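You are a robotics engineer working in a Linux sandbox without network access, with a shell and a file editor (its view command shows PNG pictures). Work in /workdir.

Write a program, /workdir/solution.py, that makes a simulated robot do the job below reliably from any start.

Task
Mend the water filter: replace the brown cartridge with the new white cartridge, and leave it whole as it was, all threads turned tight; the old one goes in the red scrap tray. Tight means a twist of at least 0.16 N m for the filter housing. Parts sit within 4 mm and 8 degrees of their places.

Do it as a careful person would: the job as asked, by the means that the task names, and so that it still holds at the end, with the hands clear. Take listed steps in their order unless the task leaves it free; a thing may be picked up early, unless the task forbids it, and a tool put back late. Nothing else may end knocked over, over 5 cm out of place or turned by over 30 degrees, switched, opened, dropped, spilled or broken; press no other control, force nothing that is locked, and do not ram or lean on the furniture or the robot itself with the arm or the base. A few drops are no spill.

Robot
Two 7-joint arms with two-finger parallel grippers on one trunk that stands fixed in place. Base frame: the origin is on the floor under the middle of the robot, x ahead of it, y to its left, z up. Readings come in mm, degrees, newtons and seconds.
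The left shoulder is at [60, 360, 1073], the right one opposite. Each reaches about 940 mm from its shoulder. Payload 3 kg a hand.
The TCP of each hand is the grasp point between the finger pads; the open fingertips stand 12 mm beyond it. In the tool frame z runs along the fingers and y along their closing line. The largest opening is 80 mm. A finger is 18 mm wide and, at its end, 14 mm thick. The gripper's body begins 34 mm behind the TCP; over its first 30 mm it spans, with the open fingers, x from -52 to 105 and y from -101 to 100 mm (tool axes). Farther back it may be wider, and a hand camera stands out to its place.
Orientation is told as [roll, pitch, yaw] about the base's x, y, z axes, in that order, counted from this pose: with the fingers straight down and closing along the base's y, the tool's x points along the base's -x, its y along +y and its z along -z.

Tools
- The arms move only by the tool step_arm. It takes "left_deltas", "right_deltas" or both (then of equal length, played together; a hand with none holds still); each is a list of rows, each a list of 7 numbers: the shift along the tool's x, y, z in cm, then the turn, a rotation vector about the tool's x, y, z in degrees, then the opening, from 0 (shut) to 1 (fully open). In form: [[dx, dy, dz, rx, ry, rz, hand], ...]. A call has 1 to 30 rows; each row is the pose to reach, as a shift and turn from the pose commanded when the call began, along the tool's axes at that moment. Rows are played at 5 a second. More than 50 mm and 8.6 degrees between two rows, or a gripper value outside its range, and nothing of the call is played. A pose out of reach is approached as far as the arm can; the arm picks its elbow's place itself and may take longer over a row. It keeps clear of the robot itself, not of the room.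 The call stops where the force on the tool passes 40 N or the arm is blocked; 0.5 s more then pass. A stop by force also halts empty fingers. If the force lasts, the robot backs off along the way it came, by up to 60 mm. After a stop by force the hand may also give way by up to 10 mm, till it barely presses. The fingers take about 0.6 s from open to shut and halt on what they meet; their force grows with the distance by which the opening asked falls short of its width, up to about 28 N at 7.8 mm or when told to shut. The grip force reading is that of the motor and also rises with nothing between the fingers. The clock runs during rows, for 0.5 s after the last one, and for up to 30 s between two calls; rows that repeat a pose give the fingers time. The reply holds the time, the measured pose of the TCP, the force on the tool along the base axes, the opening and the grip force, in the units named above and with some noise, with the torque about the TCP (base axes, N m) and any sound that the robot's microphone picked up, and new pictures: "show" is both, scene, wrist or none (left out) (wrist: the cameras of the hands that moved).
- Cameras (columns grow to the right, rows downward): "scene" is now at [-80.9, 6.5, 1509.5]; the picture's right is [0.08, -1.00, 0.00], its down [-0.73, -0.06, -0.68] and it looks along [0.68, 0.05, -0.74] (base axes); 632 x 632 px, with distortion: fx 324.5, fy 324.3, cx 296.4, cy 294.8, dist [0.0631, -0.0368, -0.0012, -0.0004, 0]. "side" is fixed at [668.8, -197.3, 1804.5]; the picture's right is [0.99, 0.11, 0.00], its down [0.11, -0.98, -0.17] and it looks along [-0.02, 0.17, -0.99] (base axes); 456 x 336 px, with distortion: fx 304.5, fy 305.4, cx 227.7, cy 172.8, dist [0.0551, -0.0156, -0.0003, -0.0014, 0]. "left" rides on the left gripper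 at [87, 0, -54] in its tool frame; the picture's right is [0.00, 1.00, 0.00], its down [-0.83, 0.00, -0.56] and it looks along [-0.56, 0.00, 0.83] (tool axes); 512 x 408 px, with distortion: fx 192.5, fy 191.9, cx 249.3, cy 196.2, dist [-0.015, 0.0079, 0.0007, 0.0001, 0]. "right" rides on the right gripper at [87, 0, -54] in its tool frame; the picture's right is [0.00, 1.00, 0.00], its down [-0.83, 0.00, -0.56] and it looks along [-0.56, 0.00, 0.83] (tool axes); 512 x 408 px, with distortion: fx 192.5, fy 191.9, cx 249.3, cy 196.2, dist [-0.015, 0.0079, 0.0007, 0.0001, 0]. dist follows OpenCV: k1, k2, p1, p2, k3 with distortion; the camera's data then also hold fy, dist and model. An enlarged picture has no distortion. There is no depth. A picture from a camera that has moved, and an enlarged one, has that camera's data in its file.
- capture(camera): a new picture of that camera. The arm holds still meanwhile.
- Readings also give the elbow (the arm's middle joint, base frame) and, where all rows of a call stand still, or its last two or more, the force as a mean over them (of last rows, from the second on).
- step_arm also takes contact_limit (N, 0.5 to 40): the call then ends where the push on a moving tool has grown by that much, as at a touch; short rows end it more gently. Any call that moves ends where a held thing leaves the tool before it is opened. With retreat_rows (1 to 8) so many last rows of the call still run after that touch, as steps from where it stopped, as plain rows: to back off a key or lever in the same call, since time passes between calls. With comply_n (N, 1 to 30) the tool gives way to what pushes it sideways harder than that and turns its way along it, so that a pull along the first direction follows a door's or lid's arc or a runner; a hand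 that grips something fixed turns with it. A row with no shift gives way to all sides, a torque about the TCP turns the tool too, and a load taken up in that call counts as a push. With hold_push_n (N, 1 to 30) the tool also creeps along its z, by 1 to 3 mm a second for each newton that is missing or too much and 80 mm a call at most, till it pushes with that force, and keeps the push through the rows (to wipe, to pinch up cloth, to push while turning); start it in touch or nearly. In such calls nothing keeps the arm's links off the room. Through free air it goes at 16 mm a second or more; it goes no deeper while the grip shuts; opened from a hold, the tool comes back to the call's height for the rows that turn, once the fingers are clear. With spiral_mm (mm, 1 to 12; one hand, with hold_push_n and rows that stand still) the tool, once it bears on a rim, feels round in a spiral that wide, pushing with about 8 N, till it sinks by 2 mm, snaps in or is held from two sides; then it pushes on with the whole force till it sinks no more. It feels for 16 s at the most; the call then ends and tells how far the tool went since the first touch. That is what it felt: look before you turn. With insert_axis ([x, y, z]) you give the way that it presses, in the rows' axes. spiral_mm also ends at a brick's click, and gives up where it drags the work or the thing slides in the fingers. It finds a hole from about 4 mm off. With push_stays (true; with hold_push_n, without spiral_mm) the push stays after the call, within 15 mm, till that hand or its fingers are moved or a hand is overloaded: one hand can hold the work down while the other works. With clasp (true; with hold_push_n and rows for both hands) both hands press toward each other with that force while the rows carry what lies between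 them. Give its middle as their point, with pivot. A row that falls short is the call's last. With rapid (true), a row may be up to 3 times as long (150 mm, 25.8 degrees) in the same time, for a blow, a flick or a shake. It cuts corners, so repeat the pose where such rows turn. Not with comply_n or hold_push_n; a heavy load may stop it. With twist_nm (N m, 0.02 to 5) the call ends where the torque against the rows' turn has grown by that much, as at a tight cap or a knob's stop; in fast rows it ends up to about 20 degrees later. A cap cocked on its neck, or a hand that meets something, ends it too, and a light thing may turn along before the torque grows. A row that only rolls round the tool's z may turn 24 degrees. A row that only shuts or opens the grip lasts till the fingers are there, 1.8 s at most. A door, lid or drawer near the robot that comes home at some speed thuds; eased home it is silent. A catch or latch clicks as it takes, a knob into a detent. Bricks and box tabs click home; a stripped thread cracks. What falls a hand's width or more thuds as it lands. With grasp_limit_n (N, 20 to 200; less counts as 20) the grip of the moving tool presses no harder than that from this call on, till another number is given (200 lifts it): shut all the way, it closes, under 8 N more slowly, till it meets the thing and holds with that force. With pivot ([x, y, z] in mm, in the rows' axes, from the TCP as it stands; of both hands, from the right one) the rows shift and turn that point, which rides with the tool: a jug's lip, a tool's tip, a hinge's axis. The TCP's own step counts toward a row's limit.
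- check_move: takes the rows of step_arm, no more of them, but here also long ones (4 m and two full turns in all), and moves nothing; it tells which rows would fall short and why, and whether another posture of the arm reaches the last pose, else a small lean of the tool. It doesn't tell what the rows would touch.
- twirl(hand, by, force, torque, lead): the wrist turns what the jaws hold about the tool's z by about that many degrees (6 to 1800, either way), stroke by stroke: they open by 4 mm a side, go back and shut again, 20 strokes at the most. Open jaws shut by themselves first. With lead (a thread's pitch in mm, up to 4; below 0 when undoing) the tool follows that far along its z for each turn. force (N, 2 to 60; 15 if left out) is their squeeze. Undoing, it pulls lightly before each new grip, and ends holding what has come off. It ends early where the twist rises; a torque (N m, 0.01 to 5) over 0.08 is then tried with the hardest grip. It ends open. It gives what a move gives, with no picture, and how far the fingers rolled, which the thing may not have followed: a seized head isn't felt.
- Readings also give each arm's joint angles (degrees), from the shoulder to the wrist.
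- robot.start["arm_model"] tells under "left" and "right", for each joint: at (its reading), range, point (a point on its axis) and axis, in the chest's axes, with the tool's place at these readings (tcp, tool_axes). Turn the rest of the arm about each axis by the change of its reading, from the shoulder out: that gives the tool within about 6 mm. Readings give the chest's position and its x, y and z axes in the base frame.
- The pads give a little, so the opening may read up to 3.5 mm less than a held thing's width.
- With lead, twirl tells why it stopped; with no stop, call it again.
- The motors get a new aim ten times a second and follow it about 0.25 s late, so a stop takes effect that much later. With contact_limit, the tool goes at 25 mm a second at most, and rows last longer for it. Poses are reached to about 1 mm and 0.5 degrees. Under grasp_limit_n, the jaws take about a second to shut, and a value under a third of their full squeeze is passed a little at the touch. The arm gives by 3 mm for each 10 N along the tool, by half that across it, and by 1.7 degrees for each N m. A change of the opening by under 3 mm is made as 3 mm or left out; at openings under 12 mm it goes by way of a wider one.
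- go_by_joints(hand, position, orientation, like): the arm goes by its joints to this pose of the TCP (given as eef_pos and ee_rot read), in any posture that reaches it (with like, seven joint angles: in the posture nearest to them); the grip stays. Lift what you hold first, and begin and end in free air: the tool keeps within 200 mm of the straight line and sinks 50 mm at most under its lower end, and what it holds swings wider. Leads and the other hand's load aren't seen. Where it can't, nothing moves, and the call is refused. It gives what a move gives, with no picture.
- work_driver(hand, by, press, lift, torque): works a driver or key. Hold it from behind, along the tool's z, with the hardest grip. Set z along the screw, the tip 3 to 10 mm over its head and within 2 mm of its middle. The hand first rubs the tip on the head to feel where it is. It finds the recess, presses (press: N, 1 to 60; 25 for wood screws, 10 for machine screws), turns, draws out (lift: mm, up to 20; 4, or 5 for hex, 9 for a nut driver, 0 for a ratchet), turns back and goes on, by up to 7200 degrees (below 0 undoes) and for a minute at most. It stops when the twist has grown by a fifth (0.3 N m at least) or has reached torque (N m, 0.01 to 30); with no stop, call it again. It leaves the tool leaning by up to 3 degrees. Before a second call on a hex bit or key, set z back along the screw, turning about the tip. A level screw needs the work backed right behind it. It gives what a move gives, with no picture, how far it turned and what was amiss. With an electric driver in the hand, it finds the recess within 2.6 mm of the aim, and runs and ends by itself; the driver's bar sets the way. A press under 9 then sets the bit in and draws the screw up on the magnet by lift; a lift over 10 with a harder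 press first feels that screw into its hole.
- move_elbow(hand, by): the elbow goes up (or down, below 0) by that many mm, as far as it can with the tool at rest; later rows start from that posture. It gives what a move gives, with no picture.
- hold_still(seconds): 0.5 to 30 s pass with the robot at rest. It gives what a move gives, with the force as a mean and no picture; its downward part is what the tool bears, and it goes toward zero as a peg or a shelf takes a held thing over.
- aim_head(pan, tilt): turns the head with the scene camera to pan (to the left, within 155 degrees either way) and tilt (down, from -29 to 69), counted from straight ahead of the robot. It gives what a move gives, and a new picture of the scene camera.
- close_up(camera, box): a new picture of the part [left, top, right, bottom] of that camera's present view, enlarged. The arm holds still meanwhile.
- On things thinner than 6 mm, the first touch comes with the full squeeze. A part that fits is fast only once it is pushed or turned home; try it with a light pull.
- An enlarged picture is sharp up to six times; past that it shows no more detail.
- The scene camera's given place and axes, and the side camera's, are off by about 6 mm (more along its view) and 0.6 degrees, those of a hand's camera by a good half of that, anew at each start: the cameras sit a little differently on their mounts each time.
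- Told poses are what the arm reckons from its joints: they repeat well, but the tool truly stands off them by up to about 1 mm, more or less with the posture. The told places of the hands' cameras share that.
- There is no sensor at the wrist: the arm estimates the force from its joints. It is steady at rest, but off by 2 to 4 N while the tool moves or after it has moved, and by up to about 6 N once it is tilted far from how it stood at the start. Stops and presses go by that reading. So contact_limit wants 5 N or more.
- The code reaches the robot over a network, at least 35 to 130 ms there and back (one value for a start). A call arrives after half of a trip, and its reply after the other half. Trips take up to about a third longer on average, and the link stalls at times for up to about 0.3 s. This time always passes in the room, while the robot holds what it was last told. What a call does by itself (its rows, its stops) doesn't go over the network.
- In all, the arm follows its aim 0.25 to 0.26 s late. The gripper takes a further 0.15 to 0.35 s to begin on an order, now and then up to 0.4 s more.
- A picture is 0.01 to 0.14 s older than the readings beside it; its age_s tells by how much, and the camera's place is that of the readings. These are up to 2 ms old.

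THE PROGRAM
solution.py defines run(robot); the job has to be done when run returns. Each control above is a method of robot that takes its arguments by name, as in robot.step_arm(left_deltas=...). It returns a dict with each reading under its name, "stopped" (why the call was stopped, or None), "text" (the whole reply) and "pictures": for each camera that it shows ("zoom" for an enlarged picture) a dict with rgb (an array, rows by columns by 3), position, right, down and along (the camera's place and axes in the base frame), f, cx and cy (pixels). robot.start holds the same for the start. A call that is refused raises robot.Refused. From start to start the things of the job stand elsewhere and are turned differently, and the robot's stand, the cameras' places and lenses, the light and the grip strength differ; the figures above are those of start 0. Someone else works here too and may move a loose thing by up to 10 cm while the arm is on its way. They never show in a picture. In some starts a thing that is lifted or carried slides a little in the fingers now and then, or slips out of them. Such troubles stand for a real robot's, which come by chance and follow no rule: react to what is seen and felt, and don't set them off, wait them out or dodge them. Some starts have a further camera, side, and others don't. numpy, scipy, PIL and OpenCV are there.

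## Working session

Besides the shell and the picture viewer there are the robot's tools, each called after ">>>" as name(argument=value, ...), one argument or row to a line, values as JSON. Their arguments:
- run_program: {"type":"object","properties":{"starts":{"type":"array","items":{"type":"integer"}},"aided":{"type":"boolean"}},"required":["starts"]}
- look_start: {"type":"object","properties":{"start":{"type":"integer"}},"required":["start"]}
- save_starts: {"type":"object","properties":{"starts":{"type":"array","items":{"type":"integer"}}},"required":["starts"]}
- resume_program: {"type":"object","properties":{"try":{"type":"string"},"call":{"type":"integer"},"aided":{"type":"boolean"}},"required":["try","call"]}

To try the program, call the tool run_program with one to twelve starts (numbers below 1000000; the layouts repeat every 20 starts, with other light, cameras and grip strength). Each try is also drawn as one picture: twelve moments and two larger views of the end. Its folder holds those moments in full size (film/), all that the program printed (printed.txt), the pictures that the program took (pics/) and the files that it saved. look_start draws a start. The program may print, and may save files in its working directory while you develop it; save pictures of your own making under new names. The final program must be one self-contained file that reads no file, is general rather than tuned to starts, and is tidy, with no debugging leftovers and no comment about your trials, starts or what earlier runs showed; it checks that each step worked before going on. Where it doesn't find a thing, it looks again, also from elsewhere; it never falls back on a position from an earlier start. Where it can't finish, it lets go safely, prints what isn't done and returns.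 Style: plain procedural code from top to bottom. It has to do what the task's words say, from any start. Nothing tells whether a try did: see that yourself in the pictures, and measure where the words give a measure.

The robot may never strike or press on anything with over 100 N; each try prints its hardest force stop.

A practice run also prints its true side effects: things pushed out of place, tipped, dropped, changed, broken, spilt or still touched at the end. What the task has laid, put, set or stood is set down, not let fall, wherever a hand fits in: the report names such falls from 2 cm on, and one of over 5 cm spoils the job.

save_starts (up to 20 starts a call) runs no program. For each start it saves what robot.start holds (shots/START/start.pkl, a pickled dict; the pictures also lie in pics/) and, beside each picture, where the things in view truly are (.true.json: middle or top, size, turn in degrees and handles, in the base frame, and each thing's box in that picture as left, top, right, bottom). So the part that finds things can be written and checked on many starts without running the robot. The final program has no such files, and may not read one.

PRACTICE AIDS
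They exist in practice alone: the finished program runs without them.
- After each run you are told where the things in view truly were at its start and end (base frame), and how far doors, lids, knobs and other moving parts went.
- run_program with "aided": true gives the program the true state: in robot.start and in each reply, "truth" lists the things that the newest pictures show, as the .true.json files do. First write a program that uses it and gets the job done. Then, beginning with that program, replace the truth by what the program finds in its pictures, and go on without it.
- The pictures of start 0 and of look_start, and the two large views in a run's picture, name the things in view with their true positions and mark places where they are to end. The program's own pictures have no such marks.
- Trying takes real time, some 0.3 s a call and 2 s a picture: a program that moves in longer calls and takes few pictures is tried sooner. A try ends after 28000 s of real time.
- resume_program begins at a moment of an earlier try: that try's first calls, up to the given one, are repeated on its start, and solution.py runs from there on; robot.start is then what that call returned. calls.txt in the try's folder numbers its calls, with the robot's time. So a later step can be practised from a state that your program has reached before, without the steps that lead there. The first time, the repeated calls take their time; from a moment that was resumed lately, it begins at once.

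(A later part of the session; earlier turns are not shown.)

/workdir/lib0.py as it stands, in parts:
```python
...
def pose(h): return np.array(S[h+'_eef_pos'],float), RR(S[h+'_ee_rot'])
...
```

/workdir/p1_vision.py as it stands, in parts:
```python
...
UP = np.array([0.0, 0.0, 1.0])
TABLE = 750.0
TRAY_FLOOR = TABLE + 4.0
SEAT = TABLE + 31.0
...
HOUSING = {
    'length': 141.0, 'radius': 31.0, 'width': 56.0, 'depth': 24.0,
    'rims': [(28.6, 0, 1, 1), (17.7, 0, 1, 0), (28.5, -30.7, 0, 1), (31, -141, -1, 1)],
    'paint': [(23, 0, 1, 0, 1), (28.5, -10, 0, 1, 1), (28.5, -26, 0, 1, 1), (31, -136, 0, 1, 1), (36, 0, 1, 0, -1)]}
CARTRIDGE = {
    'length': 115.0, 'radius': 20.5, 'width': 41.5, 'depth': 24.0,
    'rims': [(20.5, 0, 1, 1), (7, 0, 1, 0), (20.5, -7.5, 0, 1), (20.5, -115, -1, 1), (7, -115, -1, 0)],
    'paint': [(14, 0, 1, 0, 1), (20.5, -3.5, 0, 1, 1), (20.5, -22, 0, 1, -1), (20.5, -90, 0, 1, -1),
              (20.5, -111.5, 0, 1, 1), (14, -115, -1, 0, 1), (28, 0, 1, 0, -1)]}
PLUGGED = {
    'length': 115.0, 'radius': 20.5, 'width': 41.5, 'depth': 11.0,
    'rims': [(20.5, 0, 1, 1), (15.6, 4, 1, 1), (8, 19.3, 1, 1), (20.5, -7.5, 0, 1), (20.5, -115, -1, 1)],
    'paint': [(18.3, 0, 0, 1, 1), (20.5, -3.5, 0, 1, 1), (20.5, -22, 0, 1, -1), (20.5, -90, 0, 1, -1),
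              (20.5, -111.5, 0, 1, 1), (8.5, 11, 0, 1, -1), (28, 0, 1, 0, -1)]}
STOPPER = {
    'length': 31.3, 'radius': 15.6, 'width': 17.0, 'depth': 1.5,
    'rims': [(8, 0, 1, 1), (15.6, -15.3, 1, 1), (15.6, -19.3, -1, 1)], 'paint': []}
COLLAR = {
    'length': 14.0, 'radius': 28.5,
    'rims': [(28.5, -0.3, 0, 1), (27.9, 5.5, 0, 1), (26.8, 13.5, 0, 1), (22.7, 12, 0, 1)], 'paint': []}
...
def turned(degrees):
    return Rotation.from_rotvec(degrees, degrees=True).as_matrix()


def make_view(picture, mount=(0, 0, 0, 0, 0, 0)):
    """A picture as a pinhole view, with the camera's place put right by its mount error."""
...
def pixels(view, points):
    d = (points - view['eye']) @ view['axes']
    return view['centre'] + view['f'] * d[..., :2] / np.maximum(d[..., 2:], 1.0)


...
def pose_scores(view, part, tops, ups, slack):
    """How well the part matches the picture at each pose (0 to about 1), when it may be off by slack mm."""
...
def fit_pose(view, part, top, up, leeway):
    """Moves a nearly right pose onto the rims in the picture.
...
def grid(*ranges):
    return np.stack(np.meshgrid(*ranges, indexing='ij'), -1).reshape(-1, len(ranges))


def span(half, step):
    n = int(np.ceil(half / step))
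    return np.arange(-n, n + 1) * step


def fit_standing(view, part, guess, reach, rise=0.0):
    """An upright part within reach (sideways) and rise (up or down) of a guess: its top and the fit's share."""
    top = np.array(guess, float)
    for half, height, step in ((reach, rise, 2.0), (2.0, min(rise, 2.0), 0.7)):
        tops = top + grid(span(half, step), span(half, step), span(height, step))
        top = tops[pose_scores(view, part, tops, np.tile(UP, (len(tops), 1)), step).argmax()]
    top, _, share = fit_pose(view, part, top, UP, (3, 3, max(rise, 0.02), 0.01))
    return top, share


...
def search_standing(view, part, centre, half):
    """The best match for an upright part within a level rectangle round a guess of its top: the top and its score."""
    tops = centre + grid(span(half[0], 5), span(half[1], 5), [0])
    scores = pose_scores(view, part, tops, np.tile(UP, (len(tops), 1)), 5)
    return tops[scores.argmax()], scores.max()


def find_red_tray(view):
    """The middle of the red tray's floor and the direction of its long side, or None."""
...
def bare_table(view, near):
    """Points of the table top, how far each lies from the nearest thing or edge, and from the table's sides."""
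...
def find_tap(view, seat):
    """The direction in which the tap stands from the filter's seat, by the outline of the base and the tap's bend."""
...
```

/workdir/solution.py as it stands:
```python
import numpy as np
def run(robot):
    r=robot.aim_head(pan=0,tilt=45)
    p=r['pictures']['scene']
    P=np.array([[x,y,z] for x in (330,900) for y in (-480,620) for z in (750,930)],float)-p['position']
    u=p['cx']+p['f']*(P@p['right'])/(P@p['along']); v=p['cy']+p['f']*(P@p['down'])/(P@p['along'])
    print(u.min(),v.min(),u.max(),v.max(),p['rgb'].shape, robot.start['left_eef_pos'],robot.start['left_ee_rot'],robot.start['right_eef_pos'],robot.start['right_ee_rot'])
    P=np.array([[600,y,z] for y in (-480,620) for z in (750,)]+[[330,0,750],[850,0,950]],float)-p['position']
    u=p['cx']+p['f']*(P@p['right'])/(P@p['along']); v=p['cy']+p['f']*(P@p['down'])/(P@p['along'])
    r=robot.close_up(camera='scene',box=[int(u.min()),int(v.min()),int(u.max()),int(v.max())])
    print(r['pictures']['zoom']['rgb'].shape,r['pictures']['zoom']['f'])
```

```bash
cd /workdir; cat >> p1_vision.py <<'EOF'


def fit_held(view, part, top, up, place, axes):
    """A part between the pads, which may have slid or swung about their line: its top, its axis and the fit's share."""
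    for sideways, along, swing, step in ((8, 20, 24, 2.0), (2, 2, 2, 0.7)):
        shifts = grid(span(sideways, step), span(0.35 * sideways, step), span(along, step), span(swing, step))
        swings = turned(shifts[:, 3:] * axes[:, 1])
        tops, ups = place + shifts[:, :3] @ axes.T + swings @ (top - place), swings @ up
        best = (pose_scores(view, part, tops, ups, step) - 0.001 * np.linalg.norm(shifts, axis=1)).argmax()
        top, up = tops[best], ups[best]
    return fit_pose(view, part, top, up, (2, 2, 2, 1.5))
EOF
python - <<'EOF'
s=open('/workdir/p1_vision.py').read()
s=s.replace('''    top, _, share = fit_pose(view, part, top, UP, (3, 3, max(rise, 0.02), 0.01))
    return top, share
''','''    top, _, share = fit_pose(view, part, top, UP, (3, 3, max(rise, 0.02), 0.01))
    return top, share
''')
open('/workdir/p1_vision.py','w').write(s)
EOF
cat > p2_motion.py <<'EOF'


DOWNWARD = np.diag([-1.0, 1.0, -1.0])
SIDES = {'left': 1.0, 'right': -1.0}
OPEN = 80.0
HOVER = 43.0


class Trouble(Exception):
    """A step did not work out."""


def ask(rig, control, **arguments):
    reply = getattr(rig['robot'], control)(**arguments)
    rig['now'].update(reply)
    return reply


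def tool_pose(rig, hand):
    turn = Rotation.from_euler('xyz', rig['now'][hand + '_ee_rot'], degrees=True)
    return np.array(rig['now'][hand + '_eef_pos'], float), turn.as_matrix() @ DOWNWARD


def upright(yaw):
    return turned([0, 0, yaw]) @ DOWNWARD


def at_height(point, height):
    return np.array([point[0], point[1], height], float)


def apart(a, b):
    return np.linalg.norm((a - b)[..., :2], axis=-1)


def spare_reach(hand, place):
    """How much farther out the hand could go, with its fingers straight down."""
    return 88 + np.sqrt(719 ** 2 - (place[..., 2] - 866) ** 2) - apart(place, np.array([60, 360 * SIDES[hand], 0]))


def play(rig, hand, rows, **options):
    """Plays rows given in mm and degrees. Gives why they were stopped, or None."""
    deltas = [[float(v) for v in (*np.divide(row[:3], 10), *row[3:], rig['opening'][hand] / OPEN)] for row in rows]
    reply = ask(rig, 'step_arm', **{hand + '_deltas': deltas}, **options)
    held = rig['held'][hand]
    if held and (reply[hand + '_finger_gap'] < held['part']['width'] - 7 or 'left the tool' in (reply['stopped'] or '')):
        raise Trouble('the %s slipped out' % let_go(rig, hand, lost=True))
    return reply['stopped']


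def set_opening(rig, hand, opening):
    if opening != rig['opening'][hand]:
        rig['opening'][hand] = opening
        play(rig, hand, np.zeros((2, 6)))


def let_go(rig, hand, lost=False):
    """Opens the hand and notes where its load is left. Gives the load's name."""
    held, rig['held'][hand] = rig['held'][hand], None
    place, axes = tool_pose(rig, hand)
    rig['things'][held['name']] = {'part': held['part'], 'top': place + axes @ held['top'], 'up': axes @ held['up'],
                                   'lost': lost}
    set_opening(rig, hand, min(held['part']['width'] + 28, OPEN))
    return held['name']


def move(rig, hand, place, axes, step=30.0, **options):
    """Goes straight toward a pose, step mm a row. Gives why it was stopped, or None."""
    for _ in range(4):
        start, start_axes = tool_pose(rig, hand)
        way = np.append((place - start) @ start_axes, Rotation.from_matrix(start_axes.T @ axes).as_rotvec(degrees=True))
        count = int(np.ceil(max(1, np.linalg.norm(way[:3]) / step, np.linalg.norm(way[3:]) / 8)))
        stopped = play(rig, hand, [way * i / count for i in range(1, min(count, 30) + 1)], **options)
        if stopped or count <= 30:
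            break
    return stopped


def reach(rig, hand, place, axes, within=5.0, **options):
    """Goes straight to a pose and makes sure that it got there."""
    for _ in range(3):
        if move(rig, hand, place, axes, **options):
            raise Trouble('the %s hand met something' % hand)
        off = np.linalg.norm(tool_pose(rig, hand)[0] - place)
        if off < within:
            break
    if off > max(within, 2.0):
        raise Trouble('the %s hand does not reach' % hand)


def obstacles(rig):
    """What stands on the table: the highest points, and how far each spreads."""
    seat = rig['seat']
    found = [(seat + 27 * UP, 29.0)] + [(seat + 99 * UP + out * rig['tap'], 15.0) for out in (85, 115, 145)]
    for thing in rig['things'].values():
        part, up = thing['part'], thing['up']
        rise = part['radius'] * np.linalg.norm(up[:2])
        for along in (20 if part is PLUGGED else 0, -0.5 * part['length'], -part['length']):
            found.append((thing['top'] + along * up + rise * UP, part['radius']))
    return np.array([point for point, _ in found]), np.array([radius for _, radius in found])


def safe_level(rig, hand, start, end):
    """The height of the TCP at which the hand and its load pass over everything between two places."""
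    points, radii = obstacles(rig)
    way = (end - start)[:2]
    along = np.clip((points - start)[:, :2] @ way / max(way @ way, 1.0), 0, 1)
    gaps = apart(points, start + along[:, None] * (end - start)) - radii
    needs = [(70, 30), (135, -16)]
    held = rig['held'][hand]
    if held:
        foot = held['top'] - held['part']['length'] * held['up']
        needs.append((held['part']['radius'] + 25, foot[2] + 24))
    return max(points[gaps < width, 2].max(initial=SEAT + 5) + over for width, over in needs)


def go_over(rig, hand, place, axes, within=5.0):
    """Goes up, across and down to a pose."""
    start, start_axes = tool_pose(rig, hand)
    level = safe_level(rig, hand, start, place)
    if spare_reach(hand, place) < -10:
        raise Trouble('the %s hand does not reach' % hand)
    if start[2] < level - 6:
        reach(rig, hand, at_height(start, level), start_axes, step=20)
    if place[2] < level - 6:
        reach(rig, hand, at_height(place, level), axes)
    reach(rig, hand, place, axes, within)


def rest(rig, hand):
    """Takes a hand up and aside, out of the other's way and out of the head's view."""
    go_over(rig, hand, np.array([430, rig['seat'][1] + (290 if hand == 'left' else -390), 1150]), upright(0), 20)


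def free_yaw(rig, place):
    """The hand's turn that keeps its fingers and body farthest from the things round a grip."""
    points, radii = obstacles(rig)

    def room(yaw):
        x, y, z = ((points - place) @ upright(yaw)).T
        fingers = np.hypot(np.maximum(abs(x) - 12, 0), np.maximum(abs(y) - 62, 0)) - radii
        body = np.hypot(np.maximum(abs(x - 26) - 79, 0), np.maximum(abs(y) - 101, 0)) - radii
        other = apart(points, place) > 30
        return min(fingers[other & (z < 20)].min(initial=18), body[other & (z < -26)].min(initial=18)) - 0.02 * abs(yaw)

    return max(range(-90, 61, 15), key=room)


def enlarged(rig, camera, points, margin):
    """An enlarged picture that takes in these points, with a margin in mm."""
    points = (np.reshape(points, (-1, 1, 3)) + margin * np.vstack([np.eye(3), -np.eye(3)])).reshape(-1, 3)
    if camera in SIDES:
        place, axes = tool_pose(rig, camera)
        points = (points - place) @ axes
    lens = rig['lens'][camera]
    uv, size = pixels(lens, points), np.array(lens['size'])
    box = [*np.clip(uv.min(0), 0, size - 60), *np.clip(uv.max(0), 60, size)]
    return ask(rig, 'close_up', camera=camera, box=[int(v) for v in box])['pictures']['zoom']


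def look(rig, camera, points, margin):
    return make_view(enlarged(rig, camera, points, margin), rig['mount'][camera])


def look_wide(rig, hand):
    return make_view(ask(rig, 'capture', camera=hand)['pictures'][hand], rig['mount'][hand])


def note_lens(rig, camera, picture):
    """Keeps a camera's optics; for a hand's camera in the axes of the tool."""
    view = make_view(picture)
    place, axes = tool_pose(rig, camera) if camera in SIDES else (np.zeros(3), np.eye(3))
    rig['lens'][camera] = {'eye': (view['eye'] - place) @ axes, 'axes': axes.T @ view['axes'], 'f': view['f'],
                           'centre': view['centre'], 'size': view['rgb'].shape[1::-1]}


def survey(rig):
    """The head's view of all the table that the hands can reach."""
    return look(rig, 'scene', [(620, -500, TABLE), (620, 640, TABLE), (330, 0, TABLE), (850, 0, 950)], 0)


def look_round(rig, hand, part, guess):
    """Seeks an upright part that is not where it was: from higher up, then with the head. Gives its top, roughly."""
    place, axes = tool_pose(rig, hand)
    reach(rig, hand, at_height(place, max(place[2], 1010)), axes, 15)
    top, score = search_standing(look_wide(rig, hand), part, guess, (140, 140))
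    if score < 0.3:
        rest(rig, hand)
        top, score = search_standing(survey(rig), part, guess, (200, 200))
    if score < 0.3:
        raise Trouble('a part is not to be found')
    return top


def locate(rig, hand, name, yaw=None, over=HOVER):
    """Goes over an upright part, wherever it stands now, and measures it. Gives its top and the hand's turn."""
    thing = rig['things'][name]
    for _ in range(4):
        guess, part = thing['top'], thing['part']
        turn = free_yaw(rig, guess - part['depth'] * UP) if yaw is None else yaw
        go_over(rig, hand, guess + over * UP, upright(turn))
        top, share = fit_standing(look(rig, hand, guess, 55), part, guess, 14, 5)
        thing['top'] = top if share > 0.4 else look_round(rig, hand, part, guess)
        if share > 0.4 and apart(top, guess) < 6:
            return top, turn
    raise Trouble('the %s does not show clearly' % name)


def calibrate(rig, hand, name):
    """Finds how a hand's camera sits on its mount, by looking at one part from three sides."""
    thing = rig['things'][name]
    for _ in range(3):
        top, _ = locate(rig, hand, name, 0)
        pictures = []
        for yaw in (0, 60, -60):
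            reach(rig, hand, top + HOVER * UP, upright(yaw))
            pictures.append(enlarged(rig, hand, top, 55))
        mount, top, misfit = fit_mount(pictures, thing['part'], at_height(top, round(thing['height'])))
        if misfit < 1.0:
            rig['mount'][hand], thing['top'] = mount, top
            rig['calibrated'].add(hand)
            return
    raise Trouble('the views of the %s camera do not agree' % hand)


def grip(rig, hand, name, part, top, up=UP):
    """Shuts the hand on a part and checks that it is between the pads."""
    set_opening(rig, hand, 0.0)
    if abs(rig['now'][hand + '_finger_gap'] - part['width']) > 4:
        set_opening(rig, hand, min(part['width'] + 28, OPEN))
        raise Trouble('the grip missed the %s' % name)
    place, axes = tool_pose(rig, hand)
    rig['held'][hand] = {'name': name, 'part': part, 'top': (top - place) @ axes, 'up': up @ axes}
    rig['things'].pop(name, None)


def pick(rig, hand, name, part, top, yaw):
    """From over an upright part, goes down round it and grips it."""
    set_opening(rig, hand, min(part['width'] + 34, OPEN))
    reach(rig, hand, top + 22 * UP, upright(yaw), 0.6)
    reach(rig, hand, top - part['depth'] * UP, upright(yaw), 0.6, step=5, contact_limit=10)
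    grip(rig, hand, name, part, top)


def measure_hold(rig, hand):
    """Looks how the load sits in the fingers. Gives the middle of its foot."""
    held = rig['held'][hand]
    place, axes = tool_pose(rig, hand)
    part, top, up = held['part'], place + axes @ held['top'], axes @ held['up']
    view = look(rig, hand, [top, top - part['length'] * up], part['radius'] + 14)
    seen_top, seen_up, share = fit_held(view, part, top, up, place, axes)
    if share > 0.35:
        top, up = seen_top, seen_up
        held['top'], held['up'] = (top - place) @ axes, up @ axes
    return top - part['length'] * up


def standing_pose(rig, hand, foot, yaw):
    """The hand's pose in which its load is upright with its foot at this place."""
    held = rig['held'][hand]
    axes = Rotation.align_vectors([UP], [upright(yaw) @ held['up']])[0].as_matrix() @ upright(yaw)
    return foot + held['part']['length'] * UP - axes @ held['top'], axes


def lift(rig, hand, height):
    """Draws the load straight up until its foot is at this height, even if it slides on the way."""
    held = rig['held'][hand]
    place, axes = tool_pose(rig, hand)
    foot = place + axes @ (held['top'] - held['part']['length'] * held['up'])
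    for _ in range(3):
        place = tool_pose(rig, hand)[0]
        reach(rig, hand, place + max(height - foot[2], 0) * UP, axes, step=15)
        foot = measure_hold(rig, hand)
        if foot[2] > height - 6:
            break


def set_down(rig, hand, foot, yaw, entry, slack):
    """Lowers the load from over the height entry until its foot rests at a place, give or take slack, and lets go."""
    place, axes = standing_pose(rig, hand, foot, yaw)
    over = place + (entry + 14 - foot[2]) * UP
    reach(rig, hand, over, axes, 0.5, step=15)
    touched = move(rig, hand, place + 9 * UP, axes, step=4, contact_limit=8)
    for _ in range(2):
        touched = touched or move(rig, hand, place - 12 * UP, axes, step=2, contact_limit=6)
        high = tool_pose(rig, hand)[0][2] - place[2]
        if abs(high) > slack:
            high = measure_hold(rig, hand)[2] - foot[2]
        if touched and abs(high) < slack:
            return let_go(rig, hand)
        touched = None
    reach(rig, hand, standing_pose(rig, hand, at_height(foot, entry + 24), yaw)[0], axes, step=10)
    raise Trouble('the %s does not go down into its place' % rig['held'][hand]['name'])
EOF
cat > p3_job.py <<'EOF'


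PITCH = 3.0
THREAD = 3 * 360.0
STROKE = 168.0
STROKE_YAWS = (-120.0, 48.0)
GIVE = 1.7
TIGHT = 0.16


def standing(part, top):
    return {'part': part, 'top': top, 'up': UP, 'height': top[2]}


def find_things(rig):
    """Finds the filter and the new cartridge with the head, and sets the left hand's camera right on the filter."""
    for pan, tilt in ((0, 45), (12, 52), (-12, 40)):
        note_lens(rig, 'scene', ask(rig, 'aim_head', pan=pan, tilt=tilt)['pictures']['scene'])
        view = survey(rig)
        housing, housing_score = search_standing(view, HOUSING, np.array([620, 60, SEAT + 141]), (300, 560))
        white, white_score = search_standing(view, CARTRIDGE, np.array([620, 60, TRAY_FLOOR + 115]), (300, 560))
        if housing_score > 0.24 and white_score > 0.35:
            break
        for hand, side in SIDES.items():
            reach(rig, hand, np.array([450, 300 * side, 1200]), upright(0), 30)
    else:
        raise Trouble('the filter and the new cartridge are not both to be seen')
    housing = fit_standing(view, HOUSING, housing, 4)[0]
    rig['seat'] = at_height(housing, SEAT)
    rig['tap'] = find_tap(view, rig['seat'])
    rig['things'] = {'housing': standing(HOUSING, housing), 'new cartridge': standing(CARTRIDGE, white)}
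    rest(rig, 'right')
    calibrate(rig, 'left', 'housing')
    top = rig['things']['housing']['top']
    rig['mount']['scene'][:3] += (top - housing) @ view['axes']
    rig['things']['new cartridge']['top'] += at_height(top - housing, 0)
    rig['seat'], rig['shut height'] = at_height(top, SEAT), top[2]


def turn_housing(rig, by, step, **options):
    """Turns the held housing, inward for by > 0, along its thread. Gives how far the hand went and why it stopped."""
    before = tool_pose(rig, 'left')[1]
    angles = np.linspace(0, by, int(np.ceil(abs(by) / step)) + 1)[1:]
    still = [0] * 3 if 'hold_push_n' in options else []
    stopped = play(rig, 'left', [(0, 0, PITCH * a / 360, 0, 0, a) for a in [*still, *angles]], **options)
    return Rotation.from_matrix(before.T @ tool_pose(rig, 'left')[1]).as_rotvec(degrees=True)[2], stopped


def grip_housing_again(rig, out, yaw):
    """Opens, rolls back to yaw and grips the housing, which is undone by the angle out."""
    if rig['held']['left']:
        let_go(rig, 'left')
    back = rig['now']['left_ee_rot'][2] - yaw
    if abs(back) > 1:
        play(rig, 'left', [(0, 0, 0, 0, 0, a) for a in np.linspace(0, back, int(np.ceil(abs(back) / 23.9)) + 1)[1:]])
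    top = at_height(rig['seat'], rig['shut height'] + PITCH * np.clip(out, 0, THREAD) / 360)
    reach(rig, 'left', top - HOUSING['depth'] * UP, upright(yaw), 0.6)
    grip(rig, 'left', 'housing', HOUSING, top)


def base_turn(rig):
    """By how many degrees the filter's base has turned to the left since the start."""
    tap = find_tap(look(rig, 'scene', rig['seat'], 180), rig['seat'])
    return np.degrees(np.arctan2(np.cross(rig['tap'], tap)[2], rig['tap'] @ tap))


def break_loose(rig):
    """Undoes the tight part of the thread slowly, pressing down so that the base stays put."""
    for push in (15, 28):
        went, _ = turn_housing(rig, -48, 2, hold_push_n=push)
        if not 10 < base_turn(rig) < 55:
            return -went
        turn_housing(rig, base_turn(rig), 3)
        grip_housing_again(rig, 0, STROKE_YAWS[0])
    raise Trouble('the base turns with the housing')


def unscrew(rig):
    """Turns the housing on the filter until a light pull lifts it, and draws it off over the cartridge."""
    top, yaw = locate(rig, 'left', 'housing', STROKE_YAWS[0])
    rig['seat'] = at_height(top, SEAT)
    out = (top[2] - rig['shut height']) * 360 / PITCH
    pick(rig, 'left', 'housing', HOUSING, top, yaw)
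    if out < 180:
        out = break_loose(rig)
    for stroke in range(12):
        if out > THREAD + 30 or stroke == 0 and out > THREAD - 180:
            place, axes = tool_pose(rig, 'left')
            if not move(rig, 'left', place + 12 * UP, axes, step=1.2, contact_limit=7):
                return lift(rig, 'left', SEAT + 115 + 19 + 22)
        grip_housing_again(rig, out, STROKE_YAWS[0])
        out -= turn_housing(rig, -STROKE, 24)[0]
    raise Trouble('the housing does not come off')


def free_spot(rig):
    """A spot of bare table beside the filter, where the housing can stand with room for the hand."""
    view, seat, white = survey(rig), rig['seat'], rig['things']['new cartridge']
    top, score = search_standing(view, white['part'], white['top'], (130, 130))
    if score > 0.35:
        white['top'] = top
    points, room, from_sides = bare_table(view, (seat + white['top']) / 2)
    beside = points[:, 1] - seat[1] - 40 - np.clip(points[:, 0] - seat[0], 0, 90)
    margin = np.min([room - 44, from_sides - 125, beside, apart(points, seat) - 135, apart(points, white['top']) - 130,
                     spare_reach('left', points + 310 * UP) - 10], axis=0)
    best = (np.minimum(margin, 22) - 0.04 * apart(points, tool_pose(rig, 'left')[0])).argmax()
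    if room[best] < 36:
        raise Trouble('there is no room for the housing')
    return points[best]


def open_filter(rig):
    """Takes the housing off and stands it on the table."""
    rig['things'].setdefault('old cartridge', standing(PLUGGED, rig['seat'] + 115 * UP))
    if not rig['held']['left']:
        unscrew(rig)
    for _ in range(3):
        spot = free_spot(rig)
        there = apart(spot, tool_pose(rig, 'left')[0]) < 30
        yaw = free_yaw(rig, spot + 117 * UP)
        go_over(rig, 'left', *standing_pose(rig, 'left', spot + (60 if there else 150) * UP, yaw))
        if there:
            break
    measure_hold(rig, 'left')
    set_down(rig, 'left', spot, yaw, TABLE + 10, 3)
    locate(rig, 'left', 'housing', yaw)


def move_stopper(rig):
    """Moves the stopper from the old cartridge into the new one."""
    if not rig['held']['left']:
        top, yaw = locate(rig, 'left', 'old cartridge', over=HOVER + 15)
        rig['seat'] = at_height(top, SEAT)
        pick(rig, 'left', 'stopper', STOPPER, top + 19.3 * UP, yaw)
        rig['things']['old cartridge']['part'] = CARTRIDGE
        lift(rig, 'left', top[2] + 24)
    top, yaw = locate(rig, 'left', 'new cartridge', over=58)
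    measure_hold(rig, 'left')
    set_down(rig, 'left', top - 12 * UP, yaw, top[2], 2.5)
    del rig['things']['stopper']
    rig['things']['new cartridge']['part'] = PLUGGED
    locate(rig, 'left', 'new cartridge', yaw, HOVER + 15)


def red_tray(rig, hand):
    """The middle of the red tray and its long side, by the head's camera or else by a hand's."""
    found = find_red_tray(survey(rig)) or find_red_tray(look_wide(rig, hand))
    if found is None:
        raise Trouble('the red tray is not to be seen')
    return found


def scrap_old(rig):
    """Stands the old cartridge in the red tray."""
    if not rig['held']['right']:
        rest(rig, 'left')
        if 'right' not in rig['calibrated']:
            calibrate(rig, 'right', 'old cartridge')
        top, yaw = locate(rig, 'right', 'old cartridge')
        pick(rig, 'right', 'old cartridge', CARTRIDGE, top, yaw)
        lift(rig, 'right', SEAT + 120)
    for _ in range(3):
        middle, _ = red_tray(rig, 'right')
        if apart(middle, tool_pose(rig, 'right')[0]) < 12:
            break
        go_over(rig, 'right', *standing_pose(rig, 'right', middle + 60 * UP, 0))
    measure_hold(rig, 'right')
    set_down(rig, 'right', middle, 0, TRAY_FLOOR + 30, 3)
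    locate(rig, 'right', 'old cartridge', 0)
    rest(rig, 'right')


def over_collar(rig, height):
    """Brings the load's foot to this height over the filter's collar, and measures the collar there."""
    for _ in range(4):
        guess = rig['seat']
        go_over(rig, 'left', *standing_pose(rig, 'left', at_height(guess, height), 0))
        seat, share = fit_standing(look(rig, 'left', guess, 55), COLLAR, guess, 10)
        rig['seat'] = seat if share > 0.4 else look_round(rig, 'left', COLLAR, guess)
        if share > 0.4 and apart(seat, guess) < 6:
            return measure_hold(rig, 'left')
    raise Trouble('the collar does not show clearly')


def seat_new(rig):
    """Sets the new cartridge, with the stopper, on the spigot."""
    if not rig['held']['left']:
        top, yaw = locate(rig, 'left', 'new cartridge', over=HOVER + 15)
        pick(rig, 'left', 'new cartridge', PLUGGED, top, yaw)
        lift(rig, 'left', SEAT + 52)
    over_collar(rig, SEAT + 52)
    set_down(rig, 'left', rig['seat'], 0, SEAT + 27, 3)
    top, _ = locate(rig, 'left', 'new cartridge', 0, HOVER + 15)
    if np.linalg.norm(top - rig['seat'] - 115 * UP) > 4:
        raise Trouble('the new cartridge is not on its seat')


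def put_housing_on(rig):
    """Sets the housing over the new cartridge, down on its thread."""
    if not rig['held']['left']:
        top, yaw = locate(rig, 'left', 'housing')
        pick(rig, 'left', 'housing', HOUSING, top, yaw)
        lift(rig, 'left', TABLE + 60)
    over_collar(rig, SEAT + 115 + 19 + 22)
    set_down(rig, 'left', rig['seat'] + 9 * UP, 0, SEAT + 134, 2.5)


def screw_on(rig):
    """Turns the housing in, fast at first and then a little at a time, until the wrist gives to its twist."""
    top, yaw = locate(rig, 'left', 'housing', STROKE_YAWS[1])
    rig['seat'] = at_height(top, SEAT)
    out = (top[2] - rig['shut height']) * 360 / PITCH
    out = THREAD if out > THREAD - 150 else out - 100
    pick(rig, 'left', 'housing', HOUSING, top, yaw)
    twists = []
    for _ in range(10):
        left, stopped, lag = STROKE, None, 0.0
        if out > 75:
            went, stopped = turn_housing(rig, min(STROKE, out - 72), 24, twist_nm=0.4)
            left, out = left - went, out - went
        for _ in range(int(left / 3)):
            went, _ = turn_housing(rig, 3, 3)
            lag, out = lag + 3 - went, out - went
            twists.append(lag / GIVE)
            if twists[-1] > 0.48 or sum(twist > 0.22 for twist in twists[-12:]) >= 10:
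                print('The housing is tight, at a twist of about %.2f N m.' % max(twists[-3:]))
                let_go(rig, 'left')
                top, _ = locate(rig, 'left', 'housing', rig['now']['left_ee_rot'][2])
                if top[2] > rig['shut height'] + 1.5:
                    raise Trouble('the housing binds before it is down')
                return
        grip_housing_again(rig, out, STROKE_YAWS[1])
    raise Trouble('the housing does not get tight')


def clear_hands(rig):
    rest(rig, 'left')


STEPS = [('find the filter and the new cartridge', find_things), ('take the housing off', open_filter),
         ('move the stopper to the new cartridge', move_stopper), ('put the old cartridge in the red tray', scrap_old),
         ('set the new cartridge on the filter', seat_new), ('put the housing back', put_housing_on),
         ('screw the housing tight', screw_on), ('take the hands clear', clear_hands)]


def run(robot):
    rig = {'robot': robot, 'now': dict(robot.start), 'lens': {}, 'calibrated': set(), 'things': {},
           'mount': {camera: np.zeros(6) for camera in ('scene', 'left', 'right')},
           'opening': {hand: OPEN for hand in SIDES}, 'held': {hand: None for hand in SIDES}}
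    for hand in SIDES:
        note_lens(rig, hand, robot.start['pictures'][hand])
    for index, (what, step) in enumerate(STEPS):
        for _ in range(2):
            try:
                step(rig)
                break
            except (Trouble, robot.Refused) as trouble:
                print('Could not %s: %s.' % (what, trouble))
        else:
            print('Not done: %s.' % '; '.join(what for what, _ in STEPS[index:]))
            return
    print('The filter is mended.')
EOF
cat > devwrap.py <<'EOF'


# ---------------------------------------------------------------- dev only
import time as _time, pickle as _pickle
np.set_printoptions(suppress=True, linewidth=200, precision=1)
_T, _LAST, _N = {}, {}, [0]
_NAMES = {'housing': 'filter housing', 'stopper': 'cartridge stopper', 'old cartridge': 'brown cartridge', 'new cartridge': 'white cartridge'}
_LOG = open('log.txt', 'w')
_print = print
def print(*a):
    _print(*a); _log('>>', *a)
def _log(*a):
    _print('[%d]' % _N[0], *a, file=_LOG, flush=True)
_ask = ask
def ask(rig, control, **kw):
    _N[0] += 1
    if _N[0] > 1100: raise RuntimeError('watchdog')
    r = _ask(rig, control, **kw)
    if r.get('stopped'): _log('  stop', r['time'], r['stopped'][:80])
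    snd = [l for l in r['text'].split('\n') if 'sound' in l]
    if snd: _log('  sound', r['time'], snd)
    if r.get('pictures') and r.get('truth'):
        held = [_NAMES[h['name']] for h in rig['held'].values() if h]
        for t in r['truth']:
            if 'centre' not in t: continue
            n, c = t['name'], np.array(t['centre']); _T[n] = t
            if n in held or n == 'cartridge stopper' and 'white cartridge' in held: _LAST.pop(n, None); continue
            if n in _LAST and np.linalg.norm(c - _LAST[n]) > (10 if n == 'filter housing' else 3): _log('  MOVED', r['time'], n, _LAST[n], c, 'tilt', t['tilt'], 'yaw', t['yaw'])
            _LAST[n] = c
    return r
def _wrap(name, after):
    f = globals()[name]
    def g(*a, **k):
        r = f(*a, **k); after(r, *a, **k); return r
    globals()[name] = g
def _pname(p): return [k for k in ('HOUSING', 'CARTRIDGE', 'PLUGGED', 'STOPPER', 'COLLAR') if globals()[k] is p][0]
def _near(top):
    c = [np.array(t['centre']) for n, t in _T.items() if n in _NAMES.values()]
    return (top - min(c, key=lambda q: apart(q, top)))[:2] if c else ''
_quiet = [0]
def _a(r, view, part, guess, reach, rise=0):
    if not _quiet[0]: _log('  stand', _pname(part), r[0], 'd', r[0] - guess, 'share %.2f score %.2f' % (r[1], pose_scores(view, part, r[0][None], UP[None], 1)[0]), 'err', _near(r[0]))
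_wrap('fit_standing', _a)
_fm = fit_mount
def fit_mount(*a):
    _quiet[0] = 1; r = _fm(*a); _quiet[0] = 0; _log('  mount', r[0], r[1], '%.2f' % r[2], 'err', _near(r[1])); return r
_wrap('search_standing', lambda r, view, part, *a: _log('  search', _pname(part), r[0], '%.2f' % r[1]))
def _a(r, view, part, top, up, place, axes):
    _log('  hold', _pname(part), 'top', (r[0] - place) @ axes, 'tilt', np.degrees((r[1] @ axes)[:2]), 'share %.2f' % r[2], 'midz %.1f' % (r[0] - r[1] * part['length'] / 2)[2], 'true', [(t['centre'], t['tilt']) for n, t in _T.items() if n in _NAMES.values() and apart(np.array(t['centre']), place) < 20 and abs(t['centre'][2] - (r[0] - r[1] * part['length'] / 2)[2]) < 20][:1])
_wrap('fit_held', _a)
_wrap('base_turn', lambda r, rig: _log('  base turn %.0f' % r, _T.get('water filter base', {}).get('yaw')))
_wrap('free_spot', lambda r, rig: _log('  spot', r))
_wrap('red_tray', lambda r, *a: _log('  red', r[0], _T.get('red scrap tray', {}).get('centre')))
_wrap('grip', lambda r, rig, hand, name, *a: _log('  grip', name, rig['now']['time'], rig['now'][hand + '_finger_gap'], rig['now'][hand + '_eef_pos'], rig['now'][hand + '_contact_force']))
_lg = let_go
def let_go(rig, hand, lost=False):
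    n = rig['now']; h = rig['held'][hand]; p, a = tool_pose(rig, hand)
    if 'stroke' not in _state: _log('  let go', h['name'], n['time'], 'foot', p + a @ (h['top'] - h['part']['length'] * h['up']), n[hand + '_contact_force'], 'LOST' if lost else '')
    _state.discard('stroke')
    return _lg(rig, hand, lost)
_state = set()
def _a(r, rig, by, step, **k):
    _state.add('stroke'); _log('  turn %.0f went %.1f Tz %.2f' % (by, r[0], rig['now']['left_torque'][2]), rig['now']['left_contact_force'])
_wrap('turn_housing', _a)
def _step(what, f):
    def g(rig):
        _log('==', what, rig['now']['time'], 'wall %.0f' % (_time.time() - _t0))
        _pickle.dump(({k: v for k, v in rig.items() if k not in ('robot', 'now')}, what), open('rig_%03d.pkl' % _N[0], 'wb'))
        return f(rig)
    return g
STEPS = [(w, _step(w, f)) for w, f in STEPS]
_t0 = _time.time()
EOF
cat > build.sh <<'EOF'
#!/bin/bash
cd /workdir
if [ "$1" = dev ]; then cat p1_vision.py p2_motion.py p3_job.py devwrap.py $2 > solution.py; else cat p1_vision.py p2_motion.py p3_job.py > solution.py; fi
python -c "import solution" && rm -f log.txt
EOF
chmod +x build.sh; ./build.sh dev
```

```text
(no output)
```

>>> run_program(
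  starts=[0],
  aided=true,
)

```text
start 0: the program ran to its end; ended at 365 s after 263 calls; force stops 0; side effects: none; picture: runs/012_start0/film.png
truly, at the start (base frame, mm): water filter base middle [635.0, -18.0, 815.0], turned -76.0 degrees; white cartridge middle [686.0, 276.0, 811.0], turned -65.0 degrees; cartridge stopper middle [616.0, 23.0, 899.0], turned -76.0 degrees; filter housing middle [616.0, 23.0, 852.0], turned -76.0 degrees; brown cartridge middle [616.0, 23.0, 838.0], turned -76.0 degrees; filter scrap top [674.0, -308.0, 754.0], turned -71.0 degrees; teal tray middle [686.0, 276.0, 756.0], turned -65.0 degrees; red scrap tray middle [674.0, -308.0, 767.0], turned -71.0 degrees
truly, at the end (base frame, mm): water filter base middle [634.0, -18.0, 815.0], turned -77.0 degrees; white cartridge middle [615.0, 24.0, 838.0], turned -81.0 degrees; cartridge stopper middle [615.0, 24.0, 899.0], turned -47.0 degrees; filter housing middle [616.0, 23.0, 852.0], turned 21.0 degrees; brown cartridge middle [665.0, -309.0, 811.0], turned -46.0 degrees; filter scrap top [674.0, -308.0, 754.0], turned -71.0 degrees
The housing is tight, at a twist of about 0.82 N m.
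The filter is mended.
```

```bash
cd /workdir; ls runs/012_start0; cut -c1-190 runs/012_start0/log.txt | grep -v "turn 3 went" ; grep "turn 3 went" runs/012_start0/log.txt | awk '{printf "%s/%s ",$5,$7}'
```

```text
calls.txt
film
film.png
log.txt
pics
printed.txt
rig_000.pkl
rig_013.pkl
rig_085.pkl
rig_109.pkl
rig_139.pkl
rig_162.pkl
rig_183.pkl
rig_262.pkl
solution.py
[0] == find the filter and the new cartridge 0.0 wall 0
[2]   search HOUSING [630.  25. 922.] 0.45
[2]   search CARTRIDGE [705. 285. 869.] 0.55
[2]   stand HOUSING [629.7  27.5 922. ] d [-0.3  2.5  0. ] share 0.96 score 0.62 err [13.7  4.5]
[5]   stand HOUSING [615.8  19.8 924.6] d [-14.   -7.7   2.6] share 0.84 score 0.51 err [-0.2 -3.2]
[7]   stand HOUSING [615.7  19.5 924.9] d [-0.1 -0.3  0.3] share 0.84 score 0.49 err [-0.3 -3.5]
[13]   mount [ 3.3 -1.5  2.1  0.1  0.1 -0. ] [615.7  23.  922. ] 0.14 err [-0.3  0. ]
[13] == take the housing off 16.2 wall 14
[15]   stand HOUSING [615.9  23.2 922. ] d [ 0.2  0.1 -0.1] share 0.84 score 0.48 err [-0.1  0.2]
[22]   grip housing 28.2 55.1 [616.0, 23.6, 897.3] [-1.1, 0.1, 1.4]
[23]   turn -48 went -48.0 Tz 0.25 [-4.3, 2.6, 14.7]
[24]   base turn 0 -76.0
[29]   grip housing 41.1 55.1 [616.0, 23.4, 899.0] [-0.6, -0.3, -1.0]
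[30]   turn -168 went -168.1 Tz 0.21 [-0.3, -3.5, 0.4]
[36]   grip housing 51.2 56.1 [615.8, 23.1, 900.4] [-0.7, 0.0, 0.5]
[37]   turn -168 went -168.3 Tz 0.27 [-0.4, -0.2, 0.8]
[41]   grip housing 59.8 55.1 [616.1, 23.4, 901.4] [-1.3, -0.5, 0.5]
[42]   turn -168 went -168.0 Tz 0.33 [-0.6, -2.6, -0.1]
[48]   grip housing 69.9 56.1 [615.9, 23.3, 902.6] [0.2, -1.5, -1.1]
[49]   turn -168 went -168.0 Tz 0.25 [-0.1, -1.1, 0.1]
[53]   grip housing 78.5 55.1 [615.9, 23.4, 904.1] [-1.5, -0.8, 0.9]
[54]   turn -168 went -168.4 Tz 0.22 [0.4, -2.1, 0.0]
[60]   grip housing 88.8 56.1 [615.5, 22.6, 905.3] [-0.1, -1.5, 0.2]
[61]   turn -168 went -168.6 Tz 0.22 [2.6, 1.7, 0.1]
[67]   grip housing 99.4 55.1 [615.8, 22.8, 907.1] [-0.8, -1.1, 1.3]
[68]   turn -168 went -168.3 Tz 0.06 [-0.7, -0.5, -0.8]
[71]   hold HOUSING top [  0.    0.4 -23.2] tilt [-0.4  0.1] share 0.84 midz 1007.2 true [([616.0, 23.0, 1008.0], 0)]
[72]   search CARTRIDGE [690.9 280.5 869. ] 0.54
[72]   spot [586. 408. 750.]
[75]   search CARTRIDGE [690.9 280.5 869. ] 0.54
[75]   spot [586. 408. 750.]
[77]   hold HOUSING top [  0.3   0.2 -23.1] tilt [-0.3  0.1] share 0.93 midz 880.6 true [([587.0, 408.0, 881.0], 0)]
[81]   stop 120.7 stopped in row 9 (left hand): the force on the tool changed by as much as was as
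[85]   stand HOUSING [586.2 408.7 890.8] d [0.1 0.2 0.7] share 0.85 score 0.48 err [0.2 0.7]
[85] == move the stopper to the new cartridge 124.0 wall 124
[88]   stand PLUGGED [615.  24. 896.] d [-0.6  0.9 -0. ] share 0.76 score 0.45 err [-1.  1.]
[94]   grip stopper 135.5 16.8 [614.9, 24.3, 914.3] [-0.2, -0.8, 1.4]
[96]   hold STOPPER top [-2.2  0.6  0.7] tilt [-0.1  0.1] share 0.82 midz 934.1 true [([615.0, 24.0, 936.0], 0)]
[99]   stand CARTRIDGE [684.8 276.2 869.2] d [-6.1 -4.3  0.2] share 0.83 score 0.66 err [-1.2  0.2]
[101]   stand CARTRIDGE [684.8 276.1 869.1] d [-0.  -0.1 -0. ] share 0.88 score 0.78 err [-1.2  0.1]
[102]   hold STOPPER top [-2.7  0.5  0.9] tilt [-0.6  0.1] share 0.81 midz 910.4 true [([686.0, 276.0, 912.0], 0)]
[105]   stop 147.0 stopped in row 8 (left hand): the force on the tool changed by as much as was as
[105]   let go stopper 147.0 foot [685.5 276.5 855.2] [-0.7, 0.6, 1.4] 
[109]   stand PLUGGED [684.8 276.1 868.6] d [ 0.  -0.  -0.5] share 0.65 score 0.59 err [-0.2  0.1]
[109] == put the old cartridge in the red tray 150.2 wall 146
[112]   stand CARTRIDGE [612.2  24.3 903.4] d [-2.8  0.3  7.4] share 0.86 score 0.63 err [-3.8  1.3]
[118]   mount [-0.6 -0.6  8.7  0.  -0.   0. ] [616.7  23.7 896.1] 0.05 err [0.7 0.7]
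[120]   stand CARTRIDGE [616.7  23.7 896. ] d [-0.  -0.  -0.1] share 0.82 score 0.58 err [0.7 0.7]
[124]   grip old cartridge 174.2 41.9 [616.5, 23.8, 871.5] [-1.1, -0.4, 2.0]
[126]   hold CARTRIDGE top [ -0.9   0.3 -23.4] tilt [0.4 0.4] share 0.89 midz 958.1 true [([617.0, 24.0, 959.0], 0)]
[127]   red [ 664.2 -307.9  754. ] [674.0, -308.0, 767.0]
[130]   red [ 669.  -309.1  754. ] [674.0, -308.0, 767.0]
[131]   hold CARTRIDGE top [ -0.7   0.1 -23.1] tilt [0.3 0.4] share 0.86 midz 871.5 true [([661.0, -308.0, 873.0], 1)]
[134]   stop 189.6 stopped in row 9 (right hand): the force on the tool changed by as much as was a
[134]   let go old cartridge 189.6 foot [ 669.1 -309.1  752.9] [-1.9, -0.4, 1.5] 
[138]   stand CARTRIDGE [ 666.5 -309.   869. ] d [-3.2 -0.2  1.2] share 0.81 score 0.58 err [1.5 0. ]
[139] == set the new cartridge on the filter 196.8 wall 191
[141]   stand PLUGGED [685.1 276.1 868.3] d [ 0.3  0.  -0.3] share 0.75 score 0.59 err [0.1 0.1]
[149]   grip new cartridge 209.8 41.9 [684.8, 275.7, 857.3] [-0.1, 0.6, 0.2]
[151]   hold PLUGGED top [-4.3  0.8 -7.4] tilt [-1.2  0. ] share 0.59 midz 887.5 true [([685.0, 277.0, 892.0], 0)]
[153]   stand COLLAR [615.4  23.1 781. ] d [ 0.3 -0.8 -0. ] share 0.97 score 0.79 err [ 3.4 -0.9]
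[154]   hold PLUGGED top [ -0.3  -0.3 -11.1] tilt [0.4 0. ] share 0.72 midz 894.1 true [([612.0, 24.0, 895.0], 1)]
[158]   stop 223.0 stopped in row 9 (left hand): the force on the tool changed by as much as was as
[158]   let go new cartridge 223.0 foot [615.3  23.2 780.1] [-0.2, 0.2, 0.3] 
[162]   stand PLUGGED [614.9  23.8 895.5] d [-0.4  0.6  0.4] share 0.84 score 0.51 err [-0.1 -0.2]
[162] == put the housing back 226.7 wall 237
[165]   stand HOUSING [585.9 408.6 890.6] d [-0.3 -0.1 -0.2] share 0.85 score 0.48 err [-0.1  0.6]
[170]   grip housing 239.0 54.8 [585.6, 408.2, 866.7] [-0.9, 0.1, -0.7]
[172]   hold HOUSING top [ -0.7   0.  -23.5] tilt [-0.2  0.1] share 0.90 midz 880.0 true [([586.0, 408.0, 881.0], 0)]
[175]   stand COLLAR [614.9  23.7 781. ] d [-0.4  0.5  0. ] share 0.84 score 0.81 err [-0.1 -0.3]
[176]   hold HOUSING top [ -1.9   0.1 -23.6] tilt [-0.3 -0. ] share 0.77 midz 1005.9 true [([617.0, 23.0, 1007.0], 1)]
[182]   stop 261.3 stopped in row 8 (left hand): the force on the tool changed by as much as was as
[182]   let go housing 261.3 foot [616.4  22.6 789.9] [2.6, -1.7, -0.9] 
[183] == screw the housing tight 262.8 wall 291
[186]   stand HOUSING [615.6  23.4 931.1] d [-1.2  0.1  0.2] share 0.78 score 0.49 err [-0.4  0.4]
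[193]   grip housing 274.9 55.4 [615.8, 23.1, 906.2] [1.9, -1.3, 0.2]
[194]   turn 168 went 168.0 Tz 0.09 [2.3, -0.7, 0.7]
[198]   grip housing 283.8 56.1 [615.6, 23.1, 905.5] [-0.7, 0.0, 0.6]
[199]   turn 168 went 168.3 Tz 0.09 [2.5, -1.0, 0.4]
[205]   grip housing 294.3 55.1 [615.8, 23.2, 904.6] [-0.7, -0.5, 0.1]
[206]   turn 168 went 168.1 Tz 0.10 [-1.2, 0.1, 0.3]
[212]   grip housing 304.9 56.1 [615.4, 22.8, 902.2] [-1.2, -2.9, 0.6]
[213]   turn 168 went 168.2 Tz 0.19 [1.0, 2.7, 0.6]
[219]   grip housing 315.4 55.1 [615.8, 23.5, 901.1] [-1.0, 0.1, -0.6]
[220]   turn 168 went 168.0 Tz 0.25 [-1.3, -0.4, 0.1]
[226]   grip housing 325.5 56.1 [616.3, 23.4, 900.8] [-0.4, -0.2, -0.4]
[227]   turn 167 went 167.5 Tz 0.23 [0.4, -0.6, -0.2]
[233]   grip housing 336.8 55.1 [615.9, 23.3, 899.0] [-1.0, 0.3, 0.5]
[258] >> The housing is tight, at a twist of about 0.82 N m.
[262]   stand HOUSING [616.   23.6 922.3] d [-0.1 -0.3  0.2] share 0.84 score 0.46 err [-0.   0.6]
[262] == take the hands clear 360.9 wall 447
[263] >> The filter is mended.
2.8/0.07 3.1/-0.03 2.8/0.22 3.1/0.15 3.3/0.12 2.8/0.18 2.9/0.26 3.1/0.10 3.2/0.27 2.8/0.10 3.0/0.22 3.2/0.17 2.8/0.04 2.9/0.18 3.1/0.14 3.1/0.20 2.7/0.23 3.2/0.12 2.6/0.25 3.1/0.38 3.1/0.24 2.7/0.34 3.1/0.57 2.8/0.43 2.3/0.89 
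```

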